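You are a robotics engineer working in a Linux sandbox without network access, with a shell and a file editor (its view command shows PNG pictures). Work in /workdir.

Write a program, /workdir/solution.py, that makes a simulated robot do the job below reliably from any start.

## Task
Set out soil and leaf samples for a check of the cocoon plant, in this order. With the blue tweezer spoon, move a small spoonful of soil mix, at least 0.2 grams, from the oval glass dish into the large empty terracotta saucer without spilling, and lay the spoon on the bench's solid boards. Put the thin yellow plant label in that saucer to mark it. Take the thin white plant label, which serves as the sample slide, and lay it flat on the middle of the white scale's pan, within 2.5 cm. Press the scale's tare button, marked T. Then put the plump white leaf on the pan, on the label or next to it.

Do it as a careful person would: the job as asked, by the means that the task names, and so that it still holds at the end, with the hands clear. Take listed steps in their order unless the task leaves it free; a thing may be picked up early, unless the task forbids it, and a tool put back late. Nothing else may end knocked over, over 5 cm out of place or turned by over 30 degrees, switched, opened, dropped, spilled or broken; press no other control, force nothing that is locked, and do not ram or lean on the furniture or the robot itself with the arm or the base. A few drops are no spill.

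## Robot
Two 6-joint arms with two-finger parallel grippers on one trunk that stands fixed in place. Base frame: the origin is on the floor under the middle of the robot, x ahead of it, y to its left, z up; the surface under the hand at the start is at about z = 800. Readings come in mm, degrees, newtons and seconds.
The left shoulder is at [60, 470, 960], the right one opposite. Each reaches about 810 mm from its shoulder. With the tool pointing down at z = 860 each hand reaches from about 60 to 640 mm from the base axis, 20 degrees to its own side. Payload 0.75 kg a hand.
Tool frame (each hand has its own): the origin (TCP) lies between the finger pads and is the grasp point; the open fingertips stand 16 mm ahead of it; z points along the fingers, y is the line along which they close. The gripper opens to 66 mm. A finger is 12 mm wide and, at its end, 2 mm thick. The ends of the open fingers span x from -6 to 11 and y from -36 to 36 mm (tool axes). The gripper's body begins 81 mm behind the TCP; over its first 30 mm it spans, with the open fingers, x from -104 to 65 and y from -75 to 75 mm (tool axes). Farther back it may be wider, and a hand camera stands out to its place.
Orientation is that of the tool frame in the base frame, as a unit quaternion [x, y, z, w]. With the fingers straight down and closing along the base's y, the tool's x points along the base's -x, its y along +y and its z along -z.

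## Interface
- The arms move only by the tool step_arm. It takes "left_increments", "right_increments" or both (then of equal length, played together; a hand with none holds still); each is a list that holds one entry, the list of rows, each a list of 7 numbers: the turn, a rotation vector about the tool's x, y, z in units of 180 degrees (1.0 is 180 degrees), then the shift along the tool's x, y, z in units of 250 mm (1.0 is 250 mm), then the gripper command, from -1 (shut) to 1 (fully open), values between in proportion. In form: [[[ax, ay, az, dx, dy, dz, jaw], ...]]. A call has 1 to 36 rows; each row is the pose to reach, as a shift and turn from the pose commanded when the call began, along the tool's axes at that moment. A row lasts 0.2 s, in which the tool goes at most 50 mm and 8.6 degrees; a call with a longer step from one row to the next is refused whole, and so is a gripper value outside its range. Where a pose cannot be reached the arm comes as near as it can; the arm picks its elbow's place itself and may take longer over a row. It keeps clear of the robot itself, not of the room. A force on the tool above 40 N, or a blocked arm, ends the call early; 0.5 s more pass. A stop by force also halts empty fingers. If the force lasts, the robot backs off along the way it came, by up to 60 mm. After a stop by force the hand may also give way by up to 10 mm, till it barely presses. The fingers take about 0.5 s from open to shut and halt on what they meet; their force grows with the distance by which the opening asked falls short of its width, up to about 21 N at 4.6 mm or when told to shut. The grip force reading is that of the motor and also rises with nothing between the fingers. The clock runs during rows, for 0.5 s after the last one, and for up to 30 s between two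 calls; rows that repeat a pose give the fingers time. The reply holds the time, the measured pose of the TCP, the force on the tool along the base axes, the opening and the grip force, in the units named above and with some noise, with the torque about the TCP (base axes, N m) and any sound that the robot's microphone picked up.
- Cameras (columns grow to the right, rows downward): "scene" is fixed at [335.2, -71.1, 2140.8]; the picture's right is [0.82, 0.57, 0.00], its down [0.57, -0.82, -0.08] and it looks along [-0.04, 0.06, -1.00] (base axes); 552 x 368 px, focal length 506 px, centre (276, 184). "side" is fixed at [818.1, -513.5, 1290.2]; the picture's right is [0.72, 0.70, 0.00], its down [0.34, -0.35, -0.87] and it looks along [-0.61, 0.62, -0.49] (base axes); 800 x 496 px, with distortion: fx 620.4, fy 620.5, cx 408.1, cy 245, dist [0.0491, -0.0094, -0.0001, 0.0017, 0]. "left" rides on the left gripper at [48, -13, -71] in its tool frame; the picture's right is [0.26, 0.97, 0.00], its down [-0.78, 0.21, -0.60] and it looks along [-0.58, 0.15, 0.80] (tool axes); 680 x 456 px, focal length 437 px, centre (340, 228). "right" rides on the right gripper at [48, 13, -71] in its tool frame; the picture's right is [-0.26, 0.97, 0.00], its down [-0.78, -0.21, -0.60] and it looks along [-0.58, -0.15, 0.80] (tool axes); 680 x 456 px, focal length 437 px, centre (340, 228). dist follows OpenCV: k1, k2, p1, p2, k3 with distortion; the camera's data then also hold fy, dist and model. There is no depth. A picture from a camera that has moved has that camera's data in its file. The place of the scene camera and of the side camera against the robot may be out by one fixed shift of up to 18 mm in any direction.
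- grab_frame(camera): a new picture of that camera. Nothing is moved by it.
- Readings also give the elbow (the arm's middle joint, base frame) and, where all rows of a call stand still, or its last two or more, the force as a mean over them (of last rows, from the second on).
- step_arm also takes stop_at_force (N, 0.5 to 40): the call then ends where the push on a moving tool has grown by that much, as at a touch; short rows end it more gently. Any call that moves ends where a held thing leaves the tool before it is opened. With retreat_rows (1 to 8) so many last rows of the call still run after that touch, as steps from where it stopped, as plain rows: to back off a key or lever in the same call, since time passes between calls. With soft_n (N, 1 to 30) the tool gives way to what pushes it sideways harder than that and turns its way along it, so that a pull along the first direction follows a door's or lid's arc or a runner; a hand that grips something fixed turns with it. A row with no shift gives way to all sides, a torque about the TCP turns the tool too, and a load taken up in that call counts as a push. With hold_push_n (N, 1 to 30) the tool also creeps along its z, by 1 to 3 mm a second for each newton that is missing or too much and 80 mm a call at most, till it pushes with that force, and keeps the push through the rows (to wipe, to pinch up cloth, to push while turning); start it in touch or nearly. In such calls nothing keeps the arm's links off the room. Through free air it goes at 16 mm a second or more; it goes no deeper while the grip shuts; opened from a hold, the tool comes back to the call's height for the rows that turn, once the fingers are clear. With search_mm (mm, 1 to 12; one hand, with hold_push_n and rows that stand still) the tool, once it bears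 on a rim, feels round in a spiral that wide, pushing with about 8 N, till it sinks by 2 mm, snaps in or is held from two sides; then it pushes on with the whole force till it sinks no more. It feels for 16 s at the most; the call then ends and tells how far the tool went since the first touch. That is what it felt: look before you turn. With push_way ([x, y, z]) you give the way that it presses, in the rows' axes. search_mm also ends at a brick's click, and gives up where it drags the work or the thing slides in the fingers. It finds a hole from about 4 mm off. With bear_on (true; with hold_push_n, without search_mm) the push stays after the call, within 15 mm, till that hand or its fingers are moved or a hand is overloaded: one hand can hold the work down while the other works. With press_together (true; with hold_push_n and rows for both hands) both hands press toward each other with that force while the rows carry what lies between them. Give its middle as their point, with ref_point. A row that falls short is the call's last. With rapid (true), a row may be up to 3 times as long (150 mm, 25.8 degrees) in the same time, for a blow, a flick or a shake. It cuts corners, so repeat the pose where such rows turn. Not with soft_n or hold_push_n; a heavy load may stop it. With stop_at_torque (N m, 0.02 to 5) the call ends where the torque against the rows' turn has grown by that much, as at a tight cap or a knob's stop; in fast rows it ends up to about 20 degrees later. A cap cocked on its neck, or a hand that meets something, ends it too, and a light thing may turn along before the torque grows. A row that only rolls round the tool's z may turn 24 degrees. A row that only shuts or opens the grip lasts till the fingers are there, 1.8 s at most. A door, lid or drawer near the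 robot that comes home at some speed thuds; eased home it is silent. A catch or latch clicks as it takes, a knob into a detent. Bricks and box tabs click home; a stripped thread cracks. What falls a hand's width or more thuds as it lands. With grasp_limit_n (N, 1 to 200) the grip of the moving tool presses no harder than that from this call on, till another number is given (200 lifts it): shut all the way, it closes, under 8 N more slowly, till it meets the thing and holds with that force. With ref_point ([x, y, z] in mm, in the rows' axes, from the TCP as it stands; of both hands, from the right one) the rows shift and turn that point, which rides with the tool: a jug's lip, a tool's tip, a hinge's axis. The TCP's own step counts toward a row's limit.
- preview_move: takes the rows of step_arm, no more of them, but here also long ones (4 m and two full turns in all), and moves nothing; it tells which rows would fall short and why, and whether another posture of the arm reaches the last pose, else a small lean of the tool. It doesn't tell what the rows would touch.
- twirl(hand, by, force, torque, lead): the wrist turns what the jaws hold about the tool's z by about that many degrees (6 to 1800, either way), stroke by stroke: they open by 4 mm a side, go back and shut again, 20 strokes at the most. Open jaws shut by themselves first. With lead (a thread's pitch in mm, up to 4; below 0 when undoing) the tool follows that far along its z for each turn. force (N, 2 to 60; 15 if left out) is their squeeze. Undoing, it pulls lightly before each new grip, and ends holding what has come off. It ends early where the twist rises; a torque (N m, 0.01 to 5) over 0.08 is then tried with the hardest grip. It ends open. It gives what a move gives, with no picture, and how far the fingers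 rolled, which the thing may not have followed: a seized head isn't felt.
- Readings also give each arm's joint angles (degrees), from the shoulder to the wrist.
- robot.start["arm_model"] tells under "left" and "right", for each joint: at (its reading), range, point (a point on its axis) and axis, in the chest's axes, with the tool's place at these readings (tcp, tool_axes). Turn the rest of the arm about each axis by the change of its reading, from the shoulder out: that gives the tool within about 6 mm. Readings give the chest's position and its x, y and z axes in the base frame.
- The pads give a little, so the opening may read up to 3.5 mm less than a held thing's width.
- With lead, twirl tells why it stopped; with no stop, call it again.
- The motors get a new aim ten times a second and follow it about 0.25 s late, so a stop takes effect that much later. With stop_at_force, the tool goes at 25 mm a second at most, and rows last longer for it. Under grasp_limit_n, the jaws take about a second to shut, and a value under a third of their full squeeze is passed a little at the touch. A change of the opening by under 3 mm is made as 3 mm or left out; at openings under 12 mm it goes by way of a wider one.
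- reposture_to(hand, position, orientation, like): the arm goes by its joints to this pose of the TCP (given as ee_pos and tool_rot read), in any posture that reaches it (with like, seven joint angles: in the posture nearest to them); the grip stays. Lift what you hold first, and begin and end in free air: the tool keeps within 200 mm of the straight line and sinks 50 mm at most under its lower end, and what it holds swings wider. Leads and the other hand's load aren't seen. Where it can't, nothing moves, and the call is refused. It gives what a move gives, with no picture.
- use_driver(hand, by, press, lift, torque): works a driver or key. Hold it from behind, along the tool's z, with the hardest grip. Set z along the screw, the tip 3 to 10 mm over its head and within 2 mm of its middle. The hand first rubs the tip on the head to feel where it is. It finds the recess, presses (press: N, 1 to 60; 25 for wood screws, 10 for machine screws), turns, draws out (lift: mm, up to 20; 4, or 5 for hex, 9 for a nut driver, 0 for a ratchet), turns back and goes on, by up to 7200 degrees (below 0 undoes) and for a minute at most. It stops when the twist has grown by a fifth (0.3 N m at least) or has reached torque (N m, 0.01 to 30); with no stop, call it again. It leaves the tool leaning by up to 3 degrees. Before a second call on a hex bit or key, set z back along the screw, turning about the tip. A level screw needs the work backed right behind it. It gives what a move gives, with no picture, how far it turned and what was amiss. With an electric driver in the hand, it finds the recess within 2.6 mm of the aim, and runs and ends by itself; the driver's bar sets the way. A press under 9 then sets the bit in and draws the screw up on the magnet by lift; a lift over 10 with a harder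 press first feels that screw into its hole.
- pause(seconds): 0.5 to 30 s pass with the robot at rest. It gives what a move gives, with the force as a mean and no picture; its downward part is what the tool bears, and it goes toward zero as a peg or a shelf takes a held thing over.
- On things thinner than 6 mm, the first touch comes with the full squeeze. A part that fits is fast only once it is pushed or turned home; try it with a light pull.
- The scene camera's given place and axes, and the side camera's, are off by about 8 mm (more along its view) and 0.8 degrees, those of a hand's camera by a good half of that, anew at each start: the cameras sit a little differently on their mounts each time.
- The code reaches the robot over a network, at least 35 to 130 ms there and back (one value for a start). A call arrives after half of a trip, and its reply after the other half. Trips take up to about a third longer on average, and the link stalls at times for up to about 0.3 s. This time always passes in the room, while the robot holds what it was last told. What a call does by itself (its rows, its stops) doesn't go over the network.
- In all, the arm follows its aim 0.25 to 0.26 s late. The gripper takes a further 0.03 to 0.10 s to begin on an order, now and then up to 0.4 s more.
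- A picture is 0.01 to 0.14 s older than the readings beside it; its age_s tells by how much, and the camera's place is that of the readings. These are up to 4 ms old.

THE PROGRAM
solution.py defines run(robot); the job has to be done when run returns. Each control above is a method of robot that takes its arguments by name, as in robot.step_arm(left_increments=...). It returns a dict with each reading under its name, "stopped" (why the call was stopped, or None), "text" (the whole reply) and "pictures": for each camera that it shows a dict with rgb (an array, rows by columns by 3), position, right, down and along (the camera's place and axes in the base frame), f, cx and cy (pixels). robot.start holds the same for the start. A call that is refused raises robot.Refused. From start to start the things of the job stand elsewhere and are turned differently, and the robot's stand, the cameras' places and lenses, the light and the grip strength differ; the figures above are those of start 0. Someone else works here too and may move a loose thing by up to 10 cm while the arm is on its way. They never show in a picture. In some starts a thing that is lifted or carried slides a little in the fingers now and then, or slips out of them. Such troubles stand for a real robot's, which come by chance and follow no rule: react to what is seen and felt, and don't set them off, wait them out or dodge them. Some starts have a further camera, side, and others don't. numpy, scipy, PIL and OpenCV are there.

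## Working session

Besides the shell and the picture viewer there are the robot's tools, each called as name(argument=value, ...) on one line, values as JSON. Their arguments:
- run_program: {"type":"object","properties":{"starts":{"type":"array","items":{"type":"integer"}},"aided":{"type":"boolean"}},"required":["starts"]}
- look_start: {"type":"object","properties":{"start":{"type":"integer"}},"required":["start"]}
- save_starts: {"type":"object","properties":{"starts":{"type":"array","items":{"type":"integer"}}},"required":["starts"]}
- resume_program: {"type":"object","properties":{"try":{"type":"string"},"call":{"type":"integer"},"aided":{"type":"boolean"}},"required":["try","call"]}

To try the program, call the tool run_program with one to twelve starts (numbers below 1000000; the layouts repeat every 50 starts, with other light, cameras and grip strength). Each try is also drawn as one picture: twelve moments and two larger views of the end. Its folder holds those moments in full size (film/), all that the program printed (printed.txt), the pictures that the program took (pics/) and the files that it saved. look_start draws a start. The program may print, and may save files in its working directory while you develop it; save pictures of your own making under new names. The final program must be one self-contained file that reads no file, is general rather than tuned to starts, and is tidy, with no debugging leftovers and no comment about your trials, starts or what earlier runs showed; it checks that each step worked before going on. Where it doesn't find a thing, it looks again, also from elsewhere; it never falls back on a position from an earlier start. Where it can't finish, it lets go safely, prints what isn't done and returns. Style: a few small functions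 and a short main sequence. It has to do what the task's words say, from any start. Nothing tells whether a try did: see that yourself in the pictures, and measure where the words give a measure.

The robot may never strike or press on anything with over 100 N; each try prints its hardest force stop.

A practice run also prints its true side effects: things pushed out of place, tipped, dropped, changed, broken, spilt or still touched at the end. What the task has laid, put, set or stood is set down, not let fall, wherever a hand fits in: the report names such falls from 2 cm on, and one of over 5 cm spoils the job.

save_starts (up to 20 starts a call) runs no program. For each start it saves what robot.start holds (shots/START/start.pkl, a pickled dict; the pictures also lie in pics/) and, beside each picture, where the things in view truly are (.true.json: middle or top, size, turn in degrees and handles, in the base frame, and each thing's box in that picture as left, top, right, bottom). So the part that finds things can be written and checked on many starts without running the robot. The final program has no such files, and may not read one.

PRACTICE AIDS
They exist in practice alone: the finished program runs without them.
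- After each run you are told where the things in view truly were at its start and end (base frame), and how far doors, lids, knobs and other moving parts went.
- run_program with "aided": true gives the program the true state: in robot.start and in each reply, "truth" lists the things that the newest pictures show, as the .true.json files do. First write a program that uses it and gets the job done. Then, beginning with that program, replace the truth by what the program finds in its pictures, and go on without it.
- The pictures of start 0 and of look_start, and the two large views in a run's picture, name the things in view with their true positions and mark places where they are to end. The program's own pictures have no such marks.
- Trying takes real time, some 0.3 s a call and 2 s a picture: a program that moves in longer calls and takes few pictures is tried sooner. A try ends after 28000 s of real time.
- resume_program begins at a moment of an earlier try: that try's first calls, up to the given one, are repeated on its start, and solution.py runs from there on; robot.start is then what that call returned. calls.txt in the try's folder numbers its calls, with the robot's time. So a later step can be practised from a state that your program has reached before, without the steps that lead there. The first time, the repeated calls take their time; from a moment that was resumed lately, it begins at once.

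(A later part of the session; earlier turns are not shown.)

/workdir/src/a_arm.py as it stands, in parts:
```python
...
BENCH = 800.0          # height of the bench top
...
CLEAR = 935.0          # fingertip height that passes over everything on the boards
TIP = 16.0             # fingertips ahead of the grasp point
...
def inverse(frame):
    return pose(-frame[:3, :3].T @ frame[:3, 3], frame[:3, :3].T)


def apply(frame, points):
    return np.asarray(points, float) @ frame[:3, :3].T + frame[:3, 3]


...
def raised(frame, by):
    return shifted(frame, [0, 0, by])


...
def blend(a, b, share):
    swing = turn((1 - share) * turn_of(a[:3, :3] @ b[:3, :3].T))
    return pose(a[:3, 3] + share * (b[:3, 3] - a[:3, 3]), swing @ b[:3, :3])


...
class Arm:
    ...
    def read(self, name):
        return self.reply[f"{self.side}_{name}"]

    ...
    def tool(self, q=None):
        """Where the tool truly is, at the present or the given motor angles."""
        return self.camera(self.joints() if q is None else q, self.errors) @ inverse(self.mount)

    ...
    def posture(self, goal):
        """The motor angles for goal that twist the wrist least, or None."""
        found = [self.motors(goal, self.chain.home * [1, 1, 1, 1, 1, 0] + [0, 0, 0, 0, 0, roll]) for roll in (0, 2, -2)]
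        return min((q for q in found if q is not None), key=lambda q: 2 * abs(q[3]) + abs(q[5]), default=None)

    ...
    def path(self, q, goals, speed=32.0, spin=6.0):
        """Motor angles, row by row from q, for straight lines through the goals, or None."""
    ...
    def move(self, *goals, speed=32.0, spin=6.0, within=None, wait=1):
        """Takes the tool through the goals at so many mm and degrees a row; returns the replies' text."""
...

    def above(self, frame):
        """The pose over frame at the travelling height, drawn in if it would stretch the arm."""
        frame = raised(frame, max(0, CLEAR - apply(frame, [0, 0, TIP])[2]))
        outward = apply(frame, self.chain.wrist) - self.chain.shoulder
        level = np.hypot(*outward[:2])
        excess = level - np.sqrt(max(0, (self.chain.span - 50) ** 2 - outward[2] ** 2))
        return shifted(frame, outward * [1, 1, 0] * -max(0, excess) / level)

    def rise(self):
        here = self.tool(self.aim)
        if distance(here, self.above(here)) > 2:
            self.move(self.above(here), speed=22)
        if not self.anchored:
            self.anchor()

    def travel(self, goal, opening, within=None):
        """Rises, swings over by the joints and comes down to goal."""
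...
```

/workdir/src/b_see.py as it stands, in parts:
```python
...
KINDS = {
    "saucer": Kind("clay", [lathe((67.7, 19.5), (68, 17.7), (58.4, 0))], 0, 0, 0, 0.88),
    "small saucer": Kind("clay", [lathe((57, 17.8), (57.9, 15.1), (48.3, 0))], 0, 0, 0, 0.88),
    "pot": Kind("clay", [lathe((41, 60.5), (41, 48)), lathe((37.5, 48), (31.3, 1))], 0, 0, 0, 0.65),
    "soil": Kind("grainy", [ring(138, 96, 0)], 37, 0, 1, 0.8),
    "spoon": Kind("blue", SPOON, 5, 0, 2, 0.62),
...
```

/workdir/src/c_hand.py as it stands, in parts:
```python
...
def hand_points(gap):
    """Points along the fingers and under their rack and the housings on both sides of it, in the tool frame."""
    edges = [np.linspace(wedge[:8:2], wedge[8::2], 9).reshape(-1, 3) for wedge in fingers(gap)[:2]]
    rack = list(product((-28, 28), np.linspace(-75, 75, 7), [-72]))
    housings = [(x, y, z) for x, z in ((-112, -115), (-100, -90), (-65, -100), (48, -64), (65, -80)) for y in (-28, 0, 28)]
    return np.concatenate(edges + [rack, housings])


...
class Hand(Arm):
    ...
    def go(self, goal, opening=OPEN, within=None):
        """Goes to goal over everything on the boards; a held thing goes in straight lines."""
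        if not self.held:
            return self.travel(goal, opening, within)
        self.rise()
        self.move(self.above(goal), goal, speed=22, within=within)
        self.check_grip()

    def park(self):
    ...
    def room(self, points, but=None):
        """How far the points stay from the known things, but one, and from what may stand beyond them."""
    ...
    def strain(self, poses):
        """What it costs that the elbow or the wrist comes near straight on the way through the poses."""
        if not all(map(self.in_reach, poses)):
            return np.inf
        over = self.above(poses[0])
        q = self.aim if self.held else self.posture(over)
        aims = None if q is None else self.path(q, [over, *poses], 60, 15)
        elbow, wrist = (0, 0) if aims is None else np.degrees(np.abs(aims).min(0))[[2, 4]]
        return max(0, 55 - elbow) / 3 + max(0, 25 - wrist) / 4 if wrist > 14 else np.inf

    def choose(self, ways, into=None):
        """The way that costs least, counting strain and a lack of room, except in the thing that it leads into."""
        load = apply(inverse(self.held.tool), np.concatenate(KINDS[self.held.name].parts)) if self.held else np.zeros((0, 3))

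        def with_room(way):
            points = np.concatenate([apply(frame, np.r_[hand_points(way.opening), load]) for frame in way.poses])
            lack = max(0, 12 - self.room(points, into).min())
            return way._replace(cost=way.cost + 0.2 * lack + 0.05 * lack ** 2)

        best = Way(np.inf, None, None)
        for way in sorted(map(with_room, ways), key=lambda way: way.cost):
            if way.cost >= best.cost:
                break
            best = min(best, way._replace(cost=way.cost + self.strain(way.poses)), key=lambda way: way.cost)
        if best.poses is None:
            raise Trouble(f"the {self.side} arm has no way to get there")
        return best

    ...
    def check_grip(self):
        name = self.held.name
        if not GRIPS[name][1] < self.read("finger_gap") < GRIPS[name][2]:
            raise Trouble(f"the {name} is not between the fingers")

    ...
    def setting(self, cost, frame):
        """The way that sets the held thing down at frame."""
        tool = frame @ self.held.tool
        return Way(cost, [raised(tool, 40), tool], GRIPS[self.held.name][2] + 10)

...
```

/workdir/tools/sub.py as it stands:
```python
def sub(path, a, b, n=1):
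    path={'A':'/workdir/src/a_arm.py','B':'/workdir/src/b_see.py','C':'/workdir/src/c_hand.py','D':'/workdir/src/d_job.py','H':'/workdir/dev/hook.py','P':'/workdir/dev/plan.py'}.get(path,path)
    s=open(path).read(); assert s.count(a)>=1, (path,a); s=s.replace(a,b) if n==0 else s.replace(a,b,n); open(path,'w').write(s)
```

```bash
cd /workdir && cat src/b_see.py; cat dev/hook.py dev/res.py dev/x7.py; cat tools/sub.py tools/planall.sh
```

```text
# ---------------------------------------------------------------- shapes, as lists of convex parts

def ring(rx, ry, z, x=0.0, y=0.0, count=32):
    around = np.linspace(0, 2 * np.pi, count, endpoint=False)
    return np.c_[x + rx * np.cos(around), y + ry * np.sin(around), np.full(count, z)]


def lathe(*profile):
    """Points of a round body with the profile (radius, z)."""
    return np.concatenate([ring(radius, radius, z) for radius, z in profile])


def bar(*sections):
    """Corners of a body with the cross-sections (x, y from, y to, z from, z to)."""
    return np.array([[x, y, z] for x, *span in sections for y in span[:2] for z in span[2:]], float)


def fingers(gap):
    """The two wedges and their knuckles, in the tool frame."""
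    wedge = np.r_[bar((-5, 0.1, 1.7, 16, 16), (5, 0.1, 1.7, 16, 16)),
                  bar((-29.3, 6.8, 33.5, -54, -54), (18.8, 6.8, 33.5, -54, -54))]
    knuckle = bar((15, 5, 27, -62, -36), (24, 6, 30, -60, -47), (26, 6, 30, -57, -51))
    return [(part + [0, gap / 2, 0]) * [1, s, 1] for part in (wedge, knuckle) for s in (1, -1)]


PRONG = bar((-73.8, 9.6, 10.4, -3, -1.6), (-35.4, 5.4, 7.2, -2.3, 4.9), (-4, 1.5, 4.1, -0.1, 6.3))
BOWL = bar((26.3, -4.1, 4.1, 0, 6.3), (36, -8.5, 8.5, 3.3, 6.3), (64, -8.5, 8.5, 3.3, 6.3), (71, -4.9, 4.9, 3.6, 6.3),
           (36, -3.1, 3.1, -3.6, -3.6), (64, -3.1, 3.1, -3.6, -3.6))
SPOON = [BOWL, bar((-4, -4.1, 4.1, -0.1, 6.3), (26.3, -4.1, 4.1, -0.1, 6.3)), PRONG, PRONG * [1, -1, 1]]
LABEL = [bar((-50, 0, 0, -0.5, 0.5), (-37, -8, 8, -0.5, 0.5), (50, -8, 8, -0.5, 0.5))]
SCALE = [np.concatenate([ring(20, 20, z, x, y, 16) for x, y, z in product((-89.6, 89.6), (-64.6, 64.6), (15, 17.8))])]
LEAF = [np.concatenate([ring(r, r, x, count=8)[:, ::-1]
                        for x, r in ((-23, 0.8), (-14, 4.6), (0, 5.8), (14, 4.6), (23, 0.8))])]

# height and pitch: how the thing lies; ways: how many headings along its length differ; least: overlap needed;
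# eases: the slack to try in its colour, for an upright thing takes on the tint of the wood.
Kind = namedtuple("Kind", "colour parts height pitch ways least eases", defaults=[(0,)])
KINDS = {
    "saucer": Kind("clay", [lathe((67.7, 19.5), (68, 17.7), (58.4, 0))], 0, 0, 0, 0.88),
    "small saucer": Kind("clay", [lathe((57, 17.8), (57.9, 15.1), (48.3, 0))], 0, 0, 0, 0.88),
    "pot": Kind("clay", [lathe((41, 60.5), (41, 48)), lathe((37.5, 48), (31.3, 1))], 0, 0, 0, 0.65),
    "soil": Kind("grainy", [ring(138, 96, 0)], 37, 0, 1, 0.8),
    "spoon": Kind("blue", SPOON, 5, 0, 2, 0.62),
    "yellow label": Kind("yellow", LABEL, 61, 0, 2, 0.8),
    "scale": Kind("white", SCALE, 0, 0, 1, 0.9),
    "white label": Kind("white", LABEL, 48.5, -76, 1, 0.85, (0.01, 0.045, 0.08)),
    "leaf": Kind("white", LEAF, 5, 0, 1, 0.68),
    "leaf on the scale": Kind("shadowed", LEAF, 23, 0, 1, 0.6, (0, 0.04, 0.08)),
    "button": Kind("dark", [lathe((8.5, 18), (8.5, 20.5))], 0, 0, 0, 0.75),
}
ALIKE = {"leaf": "scale", "saucer": "pot"}     # the neighbour of a thing's own colour


def disc(radius):
    return cv2.getStructuringElement(cv2.MORPH_ELLIPSE, (2 * radius + 1, 2 * radius + 1))


def project(camera, points):
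    local = apply(inverse(camera), points)
    return local[..., :2] / np.maximum(local[..., 2:], 3) * FOCAL + CENTRE


def rays(camera, pixels):
    return (np.asarray(pixels, float) - CENTRE) / FOCAL @ camera[:3, :2].T + camera[:3, 2]


def hit(camera, pixels, height=0.0):
    """Where the pixels' rays meet the level plane at that height over the bench."""
    ray = rays(camera, pixels)
    return camera[:3, 3] + ray * (BENCH + height - camera[2, 3]) / np.minimum(ray[..., 2:], -1e-3)


def hulls(camera, parts):
    """The parts' outlines in the picture of a camera at that pose in their frame."""
    corners = [project(camera, part) for part in parts]
    return [c[cv2.convexHull(c.astype(np.float32), returnPoints=False)[:, 0]] for c in corners]


def filled(outlines, grow=0):
    mask = np.zeros(PIXELS.shape[:2], np.uint8)
    for outline in outlines:
        cv2.fillPoly(mask, [np.round(8 * outline).astype(np.int32)], 1, shift=3)
    return cv2.dilate(mask, disc(grow)) > 0


def outside(outlines, points):
    """How far each point lies outside the nearest of the convex outlines."""
    distances = []
    for outline in outlines:
        side = np.roll(outline, -1, 0) - outline
        normal = side[:, ::-1] * [1, -1] / (np.hypot(*side.T)[:, None] + 1e-9)
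        distances.append((points @ normal.T - (outline * normal).sum(1)).max(1))
    return np.min(distances, 0)


def soften(misfit, slack):
    """Leaves misfits under slack as they are and takes the weight off larger ones."""
    return np.sign(misfit) * slack * np.sqrt(np.log1p((misfit / slack) ** 2))


def minimise(misfit, x, slacks):
    for slack in slacks:
        x = least_squares(misfit, x + 1e-3, args=(slack,), method="lm", max_nfev=15 * len(x), xtol=1e-3, ftol=1e-3).x
    return x


def fit(camera, parts, edge, frame, spread, slacks=(12, 4, 1.2)):
    """Nudges frame, about as far as spread allows each way, till the parts' outline meets the edge points."""
    basis = np.diag(np.array(spread, float))[np.array(spread) > 0]

    def misfit(x, slack):
        return np.r_[soften(outside(hulls(inverse(nudged(frame, x @ basis)) @ camera, parts), edge), slack), x]

    return nudged(frame, minimise(misfit, np.zeros(len(basis)), slacks) @ basis)


# ---------------------------------------------------------------- reading one picture

Blob = namedtuple("Blob", "mask edge")
Sighting = namedtuple("Sighting", "name frame match edge view")


def blobs(score, free):
    """The patches where score is positive, each with points on the free part of its edge."""
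    inner = cv2.erode(free.astype(np.uint8), disc(2), borderValue=0, borderType=cv2.BORDER_CONSTANT) > 0
    fine = cv2.resize(np.where(free, score, -1).astype(np.float32), None, fx=3, fy=3) > 0
    fine = cv2.morphologyEx(fine.astype(np.uint8), cv2.MORPH_OPEN, disc(1))
    found = []
    for contour in cv2.findContours(fine, cv2.RETR_EXTERNAL, cv2.CHAIN_APPROX_NONE)[0]:
        points = (contour[:, 0] - 1) / 3
        edge = points[inner[tuple(np.round(points).astype(int).T[::-1])]]
        if cv2.contourArea(contour) > 9 * 60 and len(edge) > 40:
            found.append(Blob(filled([points]) & free, edge[::max(2, len(edge) // 80)]))
    return found


class View:
    """A picture of a hand's camera, with the motor angles at which it was taken."""

    def __init__(self, hand, rgb, q, gap):
        self.hand, self.rgb, self.q, self.gap, self.held = hand, rgb, q, gap, hand.held

    def camera(self):
        return self.hand.camera(self.q, self.hand.errors)

    def outlines(self, name, frame):
        return hulls(inverse(frame) @ self.camera(), KINDS[name].parts)

    def free(self, name=None):
        """The pixels that show neither the fingers nor what the named thing could run together with."""
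        free, known = ~filled(hulls(self.hand.mount, fingers(self.gap)), 4), self.hand.known
        if self.held and self.held.name != name:
            free &= ~filled(hulls(self.held.tool @ self.hand.mount, KINDS[self.held.name].parts), 10)
        if ALIKE.get(name) in known:
            free &= ~filled(self.outlines(ALIKE[name], known[ALIKE[name]]), 4)
        if name == "white label" and "pot" in known:
            free &= filled(self.outlines("pot", known["pot"])) | self.hand.on_boards(hit(self.camera(), PIXELS))
        return free

    def colour(self, name):
        """A map that is positive where the picture has that colour, judged against the wood's."""
        smooth = cv2.GaussianBlur(self.rgb.astype(np.float32), (0, 0), 0.8)
        r, g, b = np.log((smooth + 6) / (self.hand.wood + 6)).transpose(2, 0, 1).astype(np.float32)
        if name == "clay":
            return r - g - 0.25
        if name == "blue":
            return b - r - 0.55
        if name == "yellow":
            return np.minimum(g - b - 0.3, 0.12 - (r - g))
        if name == "white":
            cool = np.where(smooth[..., 0] > 248, 1.7 * (b - g), b - r)
            return np.minimum.reduce([np.maximum(cool - 0.115, (smooth[..., 2] - 248) / 100), g + 0.8, 0.45 - cool])
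        if name == "dark":
            return cv2.morphologyEx(g, cv2.MORPH_BLACKHAT, np.ones((101, 101))) - 0.55
        if name == "shadowed":
            size = int(3000 / (self.camera()[2, 3] - BENCH - 23))
            top = filled(self.outlines("scale", self.hand.known["scale"])) & self.free()
            top = cv2.erode(top.astype(np.uint8), disc(size // 2)) > 0
            plain = cv2.morphologyEx(np.where(top, g, np.median(g[top])), cv2.MORPH_CLOSE, disc(size // 6))
            return cv2.morphologyEx(plain, cv2.MORPH_TOPHAT, disc(size)) - 0.15
        if name == "grainy":
            size = int(np.clip(2400 / (self.camera()[2, 3] - BENCH), 7, 16))
            pits = cv2.morphologyEx(g, cv2.MORPH_BLACKHAT, disc(size)) > 0.3
            grain = cv2.morphologyEx(pits.astype(np.uint8), cv2.MORPH_CLOSE, disc(size + 4)) & (g < 0.1) | ~self.free()
            return cv2.morphologyEx(cv2.medianBlur(grain, 21), cv2.MORPH_OPEN, disc(20)) - 0.5
        return np.minimum.reduce([0.07 - np.abs(r - g), 0.1 - np.abs(b - r), g + 0.7])

    def shades(self, kind):
        colour = self.colour(kind.colour)
        return [colour + ease for ease in kind.eases]

    def find(self, name):
        """Where the picture shows things of that kind on the boards, the best match first."""
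        kind, camera, free, found = KINDS[name], self.camera(), self.free(name), []
        for colour, patch in ((colour, patch) for colour in self.shades(kind) for patch in blobs(colour, free)):
            spots = hit(camera, PIXELS[patch.mask], kind.height + np.concatenate(kind.parts)[:, 2].mean())[:, :2]
            centre = np.median(spots, 0)
            along = centre - camera[:2, 3] if kind.pitch else np.linalg.eigh(np.cov(spots.T))[1][:, 1]
            for way in range(max(kind.ways, 1) * self.hand.on_boards(centre, 25)):
                frame = pose([*centre, BENCH + kind.height], heading(yaw_of(along) + 180 * way, kind.pitch))
                if 0.25 < patch.mask.sum() / (1 + (filled(self.outlines(name, frame)) & free).sum()) < 2:
                    frame = fit(camera, kind.parts, patch.edge, frame, [0, 0, 90 * bool(kind.ways), 100, 100, 0])
                    found.append(self.judge(name, frame, [patch], colour, free, 0.4))
        return sorted((seen for seen in found if seen.match > kind.least), key=lambda seen: -seen.match)

    def judge(self, name, frame, patches, colour, free, share):
        """Scores by overlap how well a thing at frame explains the patches, less if under that share is in view."""
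        outlines = self.outlines(name, frame)
        shown, edge = filled(outlines) & free, np.concatenate([patch.edge for patch in patches])
        whole = sum(cv2.contourArea(outline.astype(np.float32)) for outline in outlines[:2])
        own = np.logical_or.reduce([patch.mask for patch in patches])
        overlap = (shown & (own | (colour > 0))).sum() / (shown | own).sum()
        match = overlap * min(1, shown.sum() / (share * whole + 1))
        return Sighting(name, frame, match, edge[np.abs(outside(outlines, edge)) < 6], self)

    def track(self, name, frame):
        """Fits a thing that should be at about frame; None if it is not."""
        kind, outlines, found = KINDS[name], self.outlines(name, frame), []
        free, shown = self.free(name) & filled(outlines, 45), filled(outlines)
        for colour in self.shades(kind):
            own = [patch for patch in blobs(colour, free) if shown[patch.mask].mean() > 0.1]
            if own:
                edge = np.concatenate([patch.edge for patch in own])
                fitted = fit(self.camera(), kind.parts, edge, frame, [0, 0, 3, 3, 3, 0])
                found.append(self.judge(name, fitted, own, colour, free, 0))
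        return max((seen for seen in found if seen.match > 0.55), key=lambda seen: seen.match, default=None)

    def plan_view(self, image, frame, xs, ys):
        """The image as it lies in the frame's x-y plane, with one column for each x and one row for each y."""
        x, y = np.meshgrid(xs, ys)
        pixels = project(self.camera(), apply(frame, np.dstack([x, y, 0 * x]))).astype(np.float32)
        return cv2.remap(image.astype(np.float32), pixels, None, cv2.INTER_LINEAR)

    def grey(self):
        return np.log(self.rgb.mean(2, dtype=np.float32) + 10)

    def seams(self):
        """Two pixels on each of the dark joints between the boards."""
        camera, bench = self.camera(), pose([0, 0, BENCH])
        xs, ys = np.arange(200, 700, 0.5), np.arange(-600, 600, 1.0)
        x, y = np.meshgrid(xs, ys)
        wood = cv2.medianBlur(((self.colour("wood") > 0) & self.free()).astype(np.uint8), 13)
        wood = self.plan_view(cv2.erode(wood, disc(5)), bench, xs, ys) > 0.99
        wood &= np.hypot(x - camera[0, 3], y - camera[1, 3]) < 520
        grey = cv2.GaussianBlur(self.plan_view(self.grey(), bench, xs, ys), (0, 0), 1.2, sigmaY=3)
        before, after = np.roll(grey, 1, 1), np.roll(grey, -1, 1)
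        depth = np.minimum(np.roll(grey, 6, 1), np.roll(grey, -6, 1)) - grey
        ridge = wood & (depth > 0.022) & (grey <= before) & (grey < after)
        pieces = cv2.connectedComponents(ridge.astype(np.uint8))[1]
        ridge &= np.bincount(pieces.ravel())[pieces] > 22
        x = x[ridge] + 0.25 * (before - after)[ridge] / (before - 2 * grey + after)[ridge]
        return [project(camera, np.c_[ends, [BENCH, BENCH]]) for ends in straight_lines(x, y[ridge])]


def straight_lines(x, y):
    """Two points on each line, nearly along y, that many of the given points lie on."""
    while len(x) > 40:
        tries = (np.abs(x - x[i] - slope * (y - y[i])) < 1
                 for i in range(0, len(x), 15) for slope in np.arange(-0.2, 0.2, 0.005))
        on = near = max(tries, key=np.sum)
        if near.sum() <= 40:
            return
        for _ in range(2):
            line = np.polyfit(y[on], x[on], 1)
            off = np.abs(x - np.polyval(line, y))
            on = off < max(0.6, np.sort(off)[20])
        ends = y[on].mean() + np.array([-1, 1]) * y[on].std()
        yield np.c_[np.polyval(line, ends), ends]
        x, y = x[(off > 8) & ~near], y[(off > 8) & ~near]


# ---------------------------------------------------------------- calibration

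def wood_colour(views):
    """The warmer of the pale colours on the bench."""
    colours = np.concatenate([cv2.blur(view.rgb, (3, 3))[:230:4, ::4].reshape(-1, 3) for view in views]) + 1.0
    warmth = np.log(colours[:, 0] / colours[:, 2])
    pale = (colours.min(1) > 0.55 * np.percentile(colours.min(1), 80)) & (np.abs(warmth - 0.15) < 0.3)
    low, high = np.percentile(warmth[pale], [60, 85])
    return np.median(colours[pale & (warmth > low) & (warmth < high)], 0)


def true_mount(mount, views):
    """How the camera sits against the fingertips, which stay dark in all pictures."""
    still = np.sort([view.rgb.mean(2) for view in views], 0)[-len(views) // 4]
    dark = blobs(np.percentile(still, [15, 60]).mean() - still, np.ones(still.shape, bool))
    edge = np.concatenate([patch.edge for patch in dark if patch.mask.sum() > 5000])
    return inverse(fit(mount, fingers(OPEN)[:2], edge, np.eye(4), [0.5, 0.5, 0.5, 8, 8, 8], (30, 10, 3, 1))) @ mount


def grouped(sightings):
    """The sightings gathered by thing and place, the best attested first."""
    groups = []
    for seen in sorted(sightings, key=lambda seen: -seen.match):
        same = [group for group in groups if group[0].name == seen.name and distance(group[0].frame, seen.frame) < 25]
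        if same:
            same[0].append(seen)
        else:
            groups.append([seen])
    return sorted(groups, key=lambda group: -sum(seen.match ** 4 for seen in group))


def seam_places(seams):
    """The x of each seam, and the x from which they lie whole boards away."""
    places = np.array([hit(view.camera(), line)[:, 0].mean() for view, line in seams])
    return places, np.angle(np.exp(2j * np.pi * places / BOARD).sum()) * BOARD / (2 * np.pi)


def adjust(hand, seams, groups, slacks):
    """Finds the arm's errors with which all pictures agree; with no groups, only on the seams' direction."""
    views = {view for view, _ in seams} | {seen.view for group in groups for seen in group}
    places, origin = seam_places(seams)
    places = origin + BOARD * np.round((places - origin) / BOARD)
    count = len(ERROR_SPREAD)

    def misfit(x, slack):
        cameras = {view: hand.camera(view.q, x[:count] * ERROR_SPREAD) for view in views}
        pieces = [x[:count], x[count:] / 100]
        for (view, line), place in zip(seams, places + x[count]):
            camera = cameras[view]
            place = place if groups else hit(camera, line)[:, 0].mean()
            normal = np.cross([0, 1, 0], [place, 0, BENCH] - camera[:3, 3])
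            pieces.append(1.5 * soften(rays(camera, line) @ normal * FOCAL / np.hypot(*normal @ camera[:3, :2]), slack))
        for group, (yaw, dx, dy) in zip(groups, x[count + 1:].reshape(-1, 3)):
            local = inverse(nudged(group[0].frame, [0, 0, yaw, dx, dy, 0]))
            for seen in group:
                outlines = hulls(local @ cameras[seen.view], KINDS[seen.name].parts)
                pieces.append(0.3 * soften(outside(outlines, seen.edge[::2]), slack))
        return np.concatenate(pieces)

    start = np.r_[hand.errors / ERROR_SPREAD, np.zeros(1 + 3 * len(groups))]
    hand.errors = minimise(misfit, start, slacks)[:count] * ERROR_SPREAD


# ======================= DEV ONLY: logging against the truth
import pickle, time, traceback, os
_H = []; _T = {}; _LOOKS = []; _LOG = []; _T0 = time.process_time()
_NAMES = {"spoon": "tweezer spoon", "saucer": "pot saucer", "soil": "oval glass dish", "scale": "kitchen scale", "leaf": "cocoon plant leaf",
          "button": "kitchen scale tare button", "small saucer": "fertiliser saucer"}
def _note(truth):
    for t in truth or []:
        if "centre" not in t: continue
        n = t["name"]
        if n == "plant label": n = "white label" if t["centre"][1] > 20 else "yellow label"
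        if n == "little terracotta pot": n = "potL" if t["centre"][1] > 20 else "potR"
        if n in _T and np.linalg.norm(np.subtract(_T[n]["centre"], t["centre"])) > 3 and "prong" not in n and not any(h.held and _NAMES.get(h.held.name, h.held.name) in (n, "") or h.held and "label" in h.held.name and "label" in n for h in _H):
            _say("    ~", n, _T[n]["centre"], "->", t["centre"], t.get("yaw"), t.get("tilt"))
        _T[n] = dict(t, _n=_N[0])
def _tr(name, side="right"):
    if name == "pot": name = "potL" if side == "left" else "potR"
    return _T.get(_NAMES.get(name, name))
def _f(frame): return "(%.1f %.1f %.1f | %.0f %.0f)" % (*frame[:3, 3], yaw_of(frame[:3, 0]), -np.degrees(np.arcsin(frame[2, 0])))
def _ts(name, side):
    t = _tr(name, side)
    return "" if t is None else "true %s y%s t%s" % (t["centre"], t.get("yaw"), t.get("tilt"))
_OUT = open("dev.txt", "w")
def _say(*a): print("[%d %.0fs]" % (_N[0], _N[1]), *a, file=_OUT, flush=True)
def print(*a, file=None, **k):
    import builtins
    builtins.print(*a, file=file, **k)
    if file is None: _say("PRINT", *a)
_N = [0, 0]
class _Spy:
    def __init__(s, r): s.r = r; s.start = r.start; s.Refused = r.Refused; _note(r.start.get("truth"))
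    def __getattr__(s, k):
        f = getattr(s.r, k)
        def g(**kw):
            out = f(**kw); _N[0] += 1; _N[1] = out.get("time", _N[1]); _note(out.get("truth"))
            if "heard" in out.get("text", ""): _say([l for l in out["text"].split("\n") if "heard" in l])
            if out.get("stopped"): _say("STOP", out["stopped"])
            return out
        return g
def _wrap(cls, name, after):
    f = getattr(cls, name)
    def g(self, *a, **k):
        out = f(self, *a, **k); after(self, out, *a, **k); return out
    g.__name__ = name
    setattr(cls, name, g)
def _look(h, v):
    _LOOKS.append(dict(n=_N[0], side=h.side, q=v.q, gap=v.gap, held=None if h.held is None else tuple(h.held), truth=dict(_T), known=dict(h.known),
                       errors=h.errors.copy(), mount=h.mount.copy(), wood=h.wood, front=h.front, by=[f.name for f in traceback.extract_stack()[-7:-2]]))
_wrap(Hand, "look", _look)
_REL = {}
def _rel(h, *a, **k):
    if not h.held: return
    t = _tr(h.held.name)
    if t and t.get("_n") == _N[0]:
        E = h.tool() @ inverse(h.held.tool); r = apply(E, [0, 0, 0]) - t["centre"]
        _say("      held", h.held.name, np.round(-r @ E[:3, :3], 1), "yaw/tilt", t.get("yaw"), t.get("tilt"), "exp", _f(E), "gap", h.read("finger_gap"))
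_wrap(Hand, "look", _rel)
_wrap(Hand, "__init__", lambda h, *a: _H.append(h))
_mp = marks_on_pan
def marks_on_pan(h):
    o = _mp(h); _say("  marks", len(o), np.round(o.mean(0)) if len(o) else ""); return o
_wrap(Hand, "survey", lambda h, o: _say("survey", h.side, "front %.1f" % h.front, "cpu %.0f" % (time.process_time() - _T0), "; ".join("%s %.2f %.0f,%.0f" % (s.name, s.match, *s.frame[:2, 3]) for s in h.guesses)))
_wrap(Hand, "locate", lambda h, o, n: _say("locate", n, _f(o.frame), "m%.2f" % o.match, _ts(n, h.side)))
_wrap(Hand, "choose", lambda h, o, w, *a: _say("  way cost %.1f room %.0f" % (o.cost, h.room(np.concatenate([apply(f, hand_points(o.opening)) for f in o.poses]), *a).min()), "z axis", np.round(o.poses[-1][:3, 2], 2)))
_wrap(View, "track", lambda v, o, n, f, *a, **k: _say("  track", n, None if o is None else "%s m%.2f d%.1f" % (_f(o.frame), o.match, distance(o.frame, f)), _ts(n, v.hand.side)))
_wrap(Arm, "grip", lambda h, o, op, *a, **k: _say("  grip", round(op), "->", h.read("finger_gap"), "tip", np.round(apply(h.tool(), [0, 0, TIP]), 1)))
_wrap(Arm, "close_in", lambda h, o, g: _say("  closed in, off by", np.round(h.tool()[:3, 3] - g[:3, 3], 1), "force", h.read("wrist_force")))
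def _sent(h, o, aims, **k): _LOG.append((h.side, h.aim.copy(), h.direction.copy(), h.joints(), h.chain.solve(h.command, h.aim)[0], _N[0], h.read('wrist_force')))
_wrap(Arm, "send", _sent)
_gr = granules
def granules(h):
    o = _gr(h); _say("  granules", len(o)); return o
_sf = safely
def safely(a, h):
    o = _sf(a, h); _say("==", a.__name__, o); return o
_run = run
def run(robot):
    try:
        (globals().get("_test") or _run)(_Spy(robot))
    except Exception:
        print(traceback.format_exc())
    finally:
        st = {k: v for k, v in robot.start.items() if k != "pictures"}
        pickle.dump((st, _LOOKS, _LOG), open("log.pkl", "wb")); _say("cpu %.0f" % (time.process_time() - _T0))
def _resume(robot, run, n, side="right"):
    """rebuilds a Hand as it was at the look with spy number <= n"""
    import types
    st, L, G = pickle.load(open("/workdir/" + run + "/log.pkl", "rb"))
    l = [l for l in L if l["side"] == side and l["n"] <= n][-1]
    names = (["saucer", "pot"], ["soil", "spoon", "yellow label"]) if side == "right" else (["scale", "button", "small saucer"], ["pot", "soil", "white label", "leaf"])
    h = Hand(types.SimpleNamespace(start=st), side, *names); h.robot = robot
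    h.errors, h.mount, h.wood, h.front, h.known = l["errors"], l["mount"], l["wood"], l["front"], l["known"]
    h.held = l["held"] and Held(*l["held"]); h.opening = 0 if h.held else 66
    h.reply = robot.pause(seconds=0.5); h.rest(); h.anchor()
    return h
def _test(robot):
    h = _resume(robot, "runs/030_start419", 187, "left"); h.fumbled = True; h.known["white label"] = pose([455, 235, 818], heading(15))
    print(attempt(h, leaf_added, add_leaf)); h.park()
def sub(path, a, b, n=1):
    path={'A':'/workdir/src/a_arm.py','B':'/workdir/src/b_see.py','C':'/workdir/src/c_hand.py','D':'/workdir/src/d_job.py','H':'/workdir/dev/hook.py','P':'/workdir/dev/plan.py'}.get(path,path)
    s=open(path).read(); assert s.count(a)>=1, (path,a); s=s.replace(a,b) if n==0 else s.replace(a,b,n); open(path,'w').write(s)
cd /workdir; (python3 dev/plan.py $(seq 0 24) > /tmp/p1.txt 2>&1 &  python3 dev/plan.py $(seq 25 49) > /tmp/p2.txt 2>&1; wait); cat /tmp/p1.txt /tmp/p2.txt | tr -d '\n' | sed -E 's/([0-9]s)([0-9]+ )/\1\n\2/g' | sed -e 's/All done.   //' -e "s/'//g" -e 's/move_soil/ms/g' -e 's/mark_saucer/mk/' -e 's/ | rows.*//' -e 's/ away [0-9]* saucer -14 slide 0 tare -1//' | cut -c1-200 > /tmp/p.txt
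```

```bash
cd /workdir && ls runs | tail -8; ls runs/030_start419 | head; cat runs/030_start419/dev.txt | tail -60; sed -n 170,215p runs/030_start419/calls.txt
```

```text
030_start264
030_start315
030_start368
030_start419
030_start44
030_start472
030_start526
031_start419
calls.txt
dev.txt
film
film.png
log.pkl
pics
printed.txt
solution.py
[87 185s]   way cost 3.6 room 42 z axis [ 0.42 -0.   -0.91]
[90 191s]       held yellow label [ 9.4 -3.7 -1.4] yaw/tilt 0.0 0 exp (471.6 -236.3 854.4 | 0 -0) gap 16.0
[90 191s]   track saucer (471.2 -228.9 800.0 | -147 -0) m0.92 d0.5 true [481.0, -232.0, 810.0] y-174.0 t0
[96 198s]   closed in, off by [-0.6 -1.   0.5] force [-0.5, 1.0, 4.8]
[97 200s]   grip 28 -> 27.7 tip [ 471.1 -238.6  811.3]
[98 202s] == mark_saucer None
[101 207s] locate saucer (471.5 -228.7 800.0 | -142 -0) m0.99 true [481.0, -232.0, 810.0] y-174.0 t0
[101 207s] == saucer_marked True
[102 210s] == park None
[123 249s] survey left front 276.6 cpu 25 scale 1.00 447,241; leaf 0.93 570,372; white label 0.97 633,171; small saucer 0.99 682,341; button 0.97 360,185; soil 0.95 424,8; pot 0.78 679,170; leaf 0.94 642,174; leaf 0.81 504,-169; button 0.79 494,-158; leaf 0.77 724,544; pot 0.74 641,319; leaf 0.73 513,85
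[123 249s] == survey None
[125 265s] locate button (360.0 186.3 800.0 | 158 -0) m0.95 true [354.0, 185.0, 819.0] yNone tNone
[128 269s] locate scale (446.2 240.6 800.0 | 180 -0) m1.00 true [440.0, 240.0, 809.0] y-90.0 t0
[130 272s]   marks 0 
[130 272s] == slide_laid False
[132 276s] locate white label (630.7 171.5 848.5 | 0 -76) m0.97 true [626.0, 170.0, 848.0] y0.0 t76
[132 276s]   way cost 0.0 room 18 z axis [ 0.87  0.01 -0.5 ]
[137 284s]   track white label (635.6 171.1 848.5 | -1 -76) m0.99 d4.9 true [626.0, 170.0, 848.0] y0.0 t76
[143 292s]   closed in, off by [-1.5 -2.  -0.1] force [-14.5, 7.8, 5.1]
[144 295s]   grip 0 -> 15.6 tip [647.  168.8 884.2]
[145 297s]   way cost 0.5 room 53 z axis [-0.27 -0.07 -0.96]
[148 304s]       held white label [-9.2 -2.  -6.6] yaw/tilt 14.0 14 exp (465.4 240.1 865.7 | 14 -1) gap 15.6
[148 304s]   track scale (445.4 240.0 800.0 | -179 -0) m0.99 d1.0 true [440.0, 240.0, 809.0] y-90.0 t0
[152 309s]   closed in, off by [ 0.2 -0.8  1.8] force [2.5, -1.5, 4.8]
[153 311s]   grip 28 -> 27.7 tip [499.2 247.5 823.9]
[154 313s] == lay_slide None
[157 320s] locate button (359.9 185.8 800.0 | 154 -0) m0.94 true [354.0, 185.0, 819.0] yNone tNone
[160 324s] locate scale (445.7 240.7 800.0 | -180 -0) m0.99 true [440.0, 240.0, 809.0] y-90.0 t0
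[162 326s]   marks 155 [ 9. -2.]
[162 326s] == slide_laid True
[162 326s] == tared False
[164 329s] locate button (360.3 186.1 800.0 | 155 -0) m0.95 true [354.0, 185.0, 819.0] yNone tNone
[164 329s]   way cost 0.0 room 20 z axis [ 0.  0. -1.]
[167 334s]   track button (359.9 186.3 800.0 | 154 -0) m0.94 d0.5 true [354.0, 185.0, 819.0] yNone tNone
[168 336s]   grip 0 -> 0.0 tip [361.8 186.3 847.2]
[173 342s] ['heard: click']
[174 344s] == press_tare None
[174 344s] == tared True
[177 348s] locate button (359.8 185.9 800.0 | 155 -0) m0.94 true [354.0, 185.0, 819.0] yNone tNone
[180 352s] locate scale (445.8 240.6 800.0 | -180 -0) m0.99 true [440.0, 240.0, 809.0] y-90.0 t0
[182 355s]   marks 159 [ 8. -1.]
[182 355s] == leaf_added False
[184 359s] locate leaf (569.5 372.4 805.0 | 87 -0) m0.89 true [563.0, 370.0, 805.0] y-93.0 t30
[184 359s]   way cost 0.9 room 14 z axis [-0.01 -0.17 -0.98]
[187 366s]   track leaf (568.8 371.5 805.0 | 85 -0) m0.85 d1.1 true [563.0, 370.0, 805.0] y-93.0 t30
[189 370s]   closed in, off by [-0.3 -0.3  1.7] force [3.5, -0.5, 5.7]
[190 372s]   grip 0 -> 10.3 tip [567.3 371.3 803.8]
[191 374s]   way cost 0.5 room 53 z axis [ 0.17  0.04 -0.98]
[193 382s] STOP stopped in row 24 (left hand): the held thing left the tool; the commanded pose is now the measured one
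[193 382s] PRINT add_leaf: the left arm was stopped: stopped in row 24 (left hand): the held thing left the tool; the commanded pose is now the measured one
[194 384s]   grip 26 -> 25.8 tip [466.3 264.5 939.1]
[195 384s] == recover None
[195 384s] == add_leaf None
[197 388s] locate button (360.3 186.1 800.0 | 157 -0) m0.95 true [354.0, 185.0, 819.0] yNone tNone
[200 392s] locate scale (445.6 240.6 800.0 | 180 -0) m0.99 true [440.0, 240.0, 809.0] y-90.0 t0
[202 394s]   marks 474 [10. 31.]
[202 394s] == leaf_added True
[203 399s] == park None
[203 399s] PRINT All done.
[203 399s] cpu 28
170 338.2 s step_arm
171 339.2 s step_arm
172 340.9 s step_arm
173 342.1 s step_arm
174 344.1 s step_arm
175 346.2 s step_arm
176 348.4 s step_arm
177 348.6 s grab_frame
178 350.2 s step_arm
179 352.4 s step_arm
180 352.5 s grab_frame
181 355.3 s step_arm
182 355.4 s grab_frame
183 358.9 s step_arm
184 359.0 s grab_frame
185 360.6 s step_arm
186 366.2 s step_arm
187 366.4 s grab_frame
188 368.5 s step_arm
189 369.9 s step_arm
190 372.1 s step_arm
191 374.2 s step_arm
192 376.2 s step_arm
193 382.2 s step_arm
194 383.6 s step_arm
195 384.5 s reposture_to
196 387.8 s step_arm
197 387.9 s grab_frame
198 389.5 s step_arm
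199 391.7 s step_arm
200 391.8 s grab_frame
201 394.5 s step_arm
202 394.6 s grab_frame
203 398.7 s step_arm
```

```bash
cd /workdir && for r in runs/029_* runs/030_*; do echo -n "$r: "; tac $r/dev.txt | awk '/locate leaf/{exit} /grip 0|held leaf/{print}' | tac | cut -d']' -f2- | tr '\n' ' ' | sed -e 's/  */ /g' -e 's/yaw\/tilt//' | cut -c1-190; echo; done; cat runs/031_start419/dev.txt | cut -c1-170
```

```text
runs/029_start17:  grip 0 -> 10.6 tip [688.1 250.7 808.2] held leaf [ 1.3 -0.2 2. ]  30.0 29 exp (461.2 260.4 863.0 | -150 -0) gap 10.6 

runs/029_start2:  grip 0 -> 6.7 tip [ 281.6 -180.3 806.5] grip 0 -> 15.8 tip [ 575.6 -128. 863.7] 

runs/029_start20:  grip 0 -> 7.0 tip [ 307.3 -321. 804.9] grip 0 -> 15.7 tip [ 572.8 -178.3 859.3] 

runs/029_start23:  grip 0 -> 9.6 tip [592. 288.5 805.5] held leaf [-0.3 -2.5 1.2]  -152.0 8 exp (445.9 203.6 864.8 | -152 -0) gap 9.6 

runs/029_start29:  grip 0 -> 10.8 tip [485.4 301.4 805.4] held leaf [-0.3 0.1 -0.1]  179.0 30 exp (405.7 212.1 864.1 | 178 -0) gap 10.8 

runs/029_start31:  grip 0 -> 10.6 tip [523.2 226.9 801.1] held leaf [-2.1 0.7 0.2]  178.0 30 exp (403.9 260.8 863.8 | 178 -0) gap 10.6 

runs/029_start32:  grip 0 -> 11.2 tip [570.5 415. 803. ] held leaf [-10.8 1.5 1.4]  -2.0 31 exp (446.2 307.7 863.7 | 179 -0) gap 11.2 

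runs/029_start33:  grip 0 -> 9.9 tip [628.6 295.9 805.9] held leaf [-1.6 0.9 0.4]  -150.0 47 exp (403.1 309.0 864.6 | -150 0) gap 9.5 

runs/029_start44:  grip 0 -> 6.9 tip [ 293.3 -280.1 805.3] grip 0 -> 15.8 tip [ 569.4 -175.4 859.9] 

runs/029_start45:  grip 0 -> 10.1 tip [543.3 134.3 805.5] held leaf [-4.3 -3.5 1.4]  1.0 37 exp (406.7 210.5 864.6 | -180 -0) gap 10.1 

runs/029_start47:  grip 0 -> 11.0 tip [663.4 239.3 805.7] held leaf [5.5 0.2 0.6]  0.0 30 exp (461.5 218.1 864.4 | 179 -0) gap 11.0 

runs/029_start63:  grip 0 -> 10.8 tip [626.7 239.3 804.1] held leaf [0.4 4.8 0.1]  -141.0 28 exp (405.5 256.2 863.9 | -1 -0) gap 10.8 

runs/030_start110:  grip 0 -> 10.5 tip [520.6 369.1 802.7] held leaf [-2.5 2.3 0.7]  180.0 30 exp (403.5 260.3 863.3 | 179 -0) gap 10.5 

runs/030_start161:  grip 0 -> 10.4 tip [533.9 355.9 801.9] held leaf [ 9.1 -0.5 -0.4]  180.0 30 exp (413.1 258.5 864.4 | 180 -0) gap 10.4 

runs/030_start2:  grip 0 -> 10.6 tip [547. 245.6 803.6] held leaf [0.4 1.4 0.6]  -1.0 30 exp (413.4 310.4 864.4 | 179 0) gap 10.6 

runs/030_start20:  grip 0 -> 10.4 tip [534.7 306.1 802.5] held leaf [ 6.8 -1.8 -1.8]  179.0 3 exp (413.8 258.1 864.8 | 179 -0) gap 9.6 

runs/030_start212:  grip 0 -> 10.9 tip [590.5 301.2 804.7] held leaf [-4.8 -1.6 0.8]  -1.0 31 exp (403.2 267.5 864.2 | 178 -0) gap 10.9 

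runs/030_start264:  grip 0 -> 10.9 tip [533.7 199.9 804.7] held leaf [-1.8 -0.2 0.3]  0.0 30 exp (413.8 259.2 864.7 | -0 -0) gap 10.9 

runs/030_start315:  grip 0 -> 10.8 tip [493.9 311.9 804.5] held leaf [ 2.7 -2. 0.9]  178.0 30 exp (407.6 204.9 864.2 | 178 0) gap 10.8 

runs/030_start368:  grip 0 -> 11.1 tip [548.3 369.9 803. ] held leaf [-3.6 4. 0.5]  -2.0 38 exp (455.5 261.1 865.5 | 178 0) gap 11.1 

runs/030_start419:  grip 0 -> 10.3 tip [567.3 371.3 803.8] 

runs/030_start44:  grip 0 -> 11.0 tip [620.1 250.7 804.2] held leaf [4.2 0. 0.5]  -1.0 30 exp (411.2 260.0 863.5 | 179 -0) gap 11.0 

runs/030_start472:  grip 0 -> 10.4 tip [548.6 169.5 802.9] held leaf [-2.3 -0.1 -0.3]  180.0 30 exp (402.7 209.9 864.3 | 179 0) gap 10.4 

runs/030_start526:  grip 0 -> 10.6 tip [519.2 354.3 802.8] held leaf [ 5.1 0.5 -0.3]  179.0 47 exp (410.1 258.4 865.2 | 179 -0) gap 10.1 

[4 390s] locate button (360.0 186.1 800.0 | 157 -0) m0.95 true [354.0, 185.0, 819.0] yNone tNone
[7 394s] locate scale (446.0 240.4 800.0 | 180 -0) m0.99 true [440.0, 240.0, 809.0] y-90.0 t0
[9 397s]   marks 463 [ 9. 30.]
[9 397s] == leaf_added False
[18 408s] locate leaf on the scale (472.8 285.8 823.0 | -169 -0) m0.89 
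[18 408s]   way cost 0.4 room 82 z axis [ 0.17  0.03 -0.98]
[21 413s]   track leaf on the scale (469.4 285.2 823.0 | -164 -0) m0.78 d3.5 
[27 421s]   closed in, off by [-0.2  0.4  0.2] force [-5.9, 1.8, 3.2]
[28 423s]   grip 0 -> 10.6 tip [469.7 286.5 819.7]
[29 425s]     ~ cocoon plant leaf [467.0, 286.0, 823.0] -> [464.0, 286.0, 862.0] 16.0 90
[29 425s]   way cost 0.5 room 55 z axis [ 0.16  0.04 -0.99]
[30 427s]     ~ cocoon plant leaf [464.0, 286.0, 862.0] -> [463.0, 286.0, 939.0] 16.0 90
[31 429s]     ~ cocoon plant leaf [463.0, 286.0, 939.0] -> [458.0, 262.0, 866.0] 15.0 90
[33 430s]   track scale (445.4 240.5 800.0 | -180 -0) m1.00 d0.6 true [440.0, 240.0, 809.0] y-90.0 t0
[34 433s]     ~ cocoon plant leaf [458.0, 262.0, 865.0] -> [457.0, 261.0, 830.0] 15.0 90
[35 434s]     ~ cocoon plant leaf [457.0, 261.0, 830.0] -> [457.0, 261.0, 824.0] 15.0 90
[35 434s]   closed in, off by [ 0.4 -0.2  0.3] force [2.6, -0.2, 5.9]
[36 435s]   grip 23 -> 22.4 tip [458.6 260.6 821.1]
[37 437s] == add_leaf None
[40 443s] locate button (360.0 185.6 800.0 | 156 -0) m0.95 true [354.0, 185.0, 819.0] yNone tNone
[43 447s] locate scale (446.1 240.7 800.0 | 180 -0) m0.99 true [440.0, 240.0, 809.0] y-90.0 t0
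[45 450s]   marks 614 [ 2. 13.]
[45 450s] == leaf_added True
[45 450s] PRINT True
[46 454s] cpu 3
```

```bash
cd /workdir && cp -r src old/src_0630 && python3 - <<'E'
exec(open('tools/sub.py').read())
sub('A','''    def above(self, frame):
        """The pose over frame at the travelling height, drawn in if it would stretch the arm."""
        frame = raised(frame, max(0, CLEAR - apply(frame, [0, 0, TIP])[2]))''','''    def above(self, frame, height=CLEAR):
        """The pose over frame with the fingertips at least that high, drawn in if it would stretch the arm."""
        frame = raised(frame, max(0, height - apply(frame, [0, 0, TIP])[2]))''')
sub('C','''        """Goes to goal over everything on the boards; a held thing goes in straight lines."""
        if not self.held:
            return self.travel(goal, opening, within)
        self.rise()
        self.move(self.above(goal), goal, speed=22, within=within)
        self.check_grip()
''','''        """Goes to goal over everything on the boards."""
        if not self.held:
            return self.travel(goal, opening, within)
        self.move(*self.route(goal), goal, speed=22, within=within)
        self.check_grip()

    def bulk(self, opening):
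        """Points of the hand and of what it holds, in the tool frame."""
        load = [apply(inverse(self.held.tool), part) for part in KINDS[self.held.name].parts] if self.held else []
        return np.concatenate([hand_points(opening), *load])

    def route(self, goal):
        """The ends of a straight line that carries a held thing to over goal, no higher than is needed."""
        here, bulk = self.tool(self.aim), self.bulk(self.read("finger_gap"))
        for arrival, departure in product(np.linspace(BENCH + 30, CLEAR, 8), repeat=2):
            ends = self.above(here, departure), self.above(goal, arrival)
            swept = np.concatenate([apply(blend(*ends, share), bulk) for share in np.linspace(0, 1, 16)])
            if self.room(swept).min() > 18 and swept[:, 2].min() > BENCH + 28:
                break
        return ends
''')
sub('C','''        over = self.above(poses[0])
        q = self.aim if self.held else self.posture(over)
        aims = None if q is None else self.path(q, [over, *poses], 60, 15)
''','''        lead = self.route(poses[0]) if self.held else [self.above(poses[0])]
        q = self.aim if self.held else self.posture(lead[0])
        aims = None if q is None else self.path(q, [*lead, *poses], 60, 15)
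''')
sub('C','''        load = apply(inverse(self.held.tool), np.concatenate(KINDS[self.held.name].parts)) if self.held else np.zeros((0, 3))

        def with_room(way):
            points = np.concatenate([apply(frame, np.r_[hand_points(way.opening), load]) for frame in way.poses])
            lack = max(0, 12 - self.room(points, into).min())
''','''        def with_room(way):
            bulk = self.bulk(way.opening)
            lack = max(0, 12 - self.room(np.concatenate([apply(frame, bulk) for frame in way.poses]), into).min())
''')
sub('C','raised(tool, 40), tool]','raised(tool, 32), tool]')
E
cat dev/plan.py
```

```text
# offline: runs the job's motion planning on all layouts with perfect perception
import pickle,sys,time,types
exec(''.join(open('/workdir/src/'+f).read() for f in ('a_arm.py','b_see.py','c_hand.py','d_job.py')))
np.set_printoptions(precision=1,suppress=True,linewidth=200)
LAY=pickle.load(open('/workdir/dev/layouts.pkl','rb'))
def world(l):
    W={}
    def P(n,z,pitch=0,dy=0): t=l[n]; return pose([*t['centre'][:2],z],heading(t.get('yaw',0)+dy,pitch))
    sc=P('kitchen scale',800,0,90)
    R=dict(saucer=P('pot saucer',800),pot=shifted(sc,[180,-420,0]),soil=P('oval glass dish',837),spoon=P('tweezer spoon',805)); R['yellow label']=P('plant label',861)
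    L=dict(scale=sc,button=P('kitchen scale tare button',800),pot=shifted(sc,[230,-70,0]),soil=R['soil'],leaf=P('cocoon plant leaf',805))
    L['small saucer']=shifted(sc,[235,100,0]); L['white label']=P('plant labelL',848.5,-76)
    return dict(right=R,left=L),sc[0,3]-170,shifted(sc,[185,-675,0])
class FV:
    def __init__(s,h): s.h=h
    def track(s,n,f,*a,**k): return Sighting(n,f,1,None,s)
    def find(s,n,height=None): return [Sighting(n,s.h.known[n if height is None else 'saucer'],1,None,s)]
def send(self,aims,**o):
    for q in aims:
        T=self.tool(q); P=apply(T,hand_points(self.opening if self.opening else 10))
        if self.known:
            r=self.room(P); k=r.argmin()
            if r[k]<STAT.get(STEP[0],(1e9,))[0]: STAT[STEP[0]]=(r[k],)
        c=np.maximum(np.linalg.norm(P[:,:2]-CREAM[:2,3],axis=1)-60,P[:,2]-917).min(); STAT['cream']=min(STAT.get('cream',(1e9,)),(c,STEP[0],ROWS[0]))
        STAT['q5']=min(STAT.get('q5',(1e9,)),(abs(np.degrees(q[4])),STEP[0],ROWS[0])); STAT['q3']=min(STAT.get('q3',(1e9,)),(np.degrees(q[2]),STEP[0],ROWS[0]))
    self.aim=aims[-1]; ROWS[0]+=len(aims); return 'click'
Arm.send=send; Arm.anchor=lambda s:None; Arm.settle=lambda *a:None
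_j=Arm.joints
Arm.joints=lambda s: s.aim if hasattr(s,'aim') else _j(s)
_r=Arm.read
Arm.read=lambda s,n: ({'spoon':7,'leaf':10}.get(s.held.name,16) if s.held else s.opening) if n=='finger_gap' else _r(s,n)
Hand.look=lambda s:FV(s)
_s=Hand.survey
Hand.sight=lambda s,v,n:[Sighting(k,f,1,None,None) for k,f in W[s.side].items()]
def cal(s,v): s.front=FRONT
Hand.calibrate=cal
GR=[0]; marks=[0]; DONE={}
def granules(h): h.locate('saucer'); return np.random.rand(200,3)*8+[0,25,0]
def fake(name,look):
    def f(h):
        look(h); DONE[name]=DONE.get(name,0)+1; return DONE[name]>1 or name=='spoon_put_away'
    f.__name__=name; globals()[name]=f
def pan(h):
    h.rearward=h.locate('scale').frame[:3,3]-h.locate('button').frame[:3,3]; h.look_at(pan_of(h,h.known['scale']),260)
fake('enough_soil',granules); fake('spoon_put_away',lambda h:h.look_at(h.locate('spoon').frame@pose([49,0,5]),200)); fake('saucer_marked',granules); fake('slide_laid',pan); fake('leaf_added',pan)
_c=Hand.choose
def choose(s,w,*a):
    w=list(w); o=_c(s,w,*a); z=o.poses[-1][:3,2]; WAYS.append('%.1f'%o.cost); return o
Hand.choose=choose
_a=attempt
def attempt(h,d,step):
    STEP[0]=step.__name__; return _a(h,d,step)
STEP=['']
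if __name__=='__main__':
  for i in map(int,sys.argv[1:]) if sys.argv[1:] else range(50):
    st=pickle.load(open(f'/workdir/shots/{i}/start.pkl','rb'))
    W,FRONT,CREAM=world(LAY[i]); STAT={}; ROWS=[0]; WAYS=[]; DONE.clear(); t=time.time()
    print(i,end=' ')
    try: run(types.SimpleNamespace(start=st,Refused=KeyError))
    except Trouble as e: print('EXC',e)
    print('   ',' '.join('%s %.0f'%(k.split('_')[-1],v[0]) for k,v in STAT.items()),'| ways',' '.join(WAYS),'| rows',ROWS[0],'%.0fs'%(time.time()-t))
```

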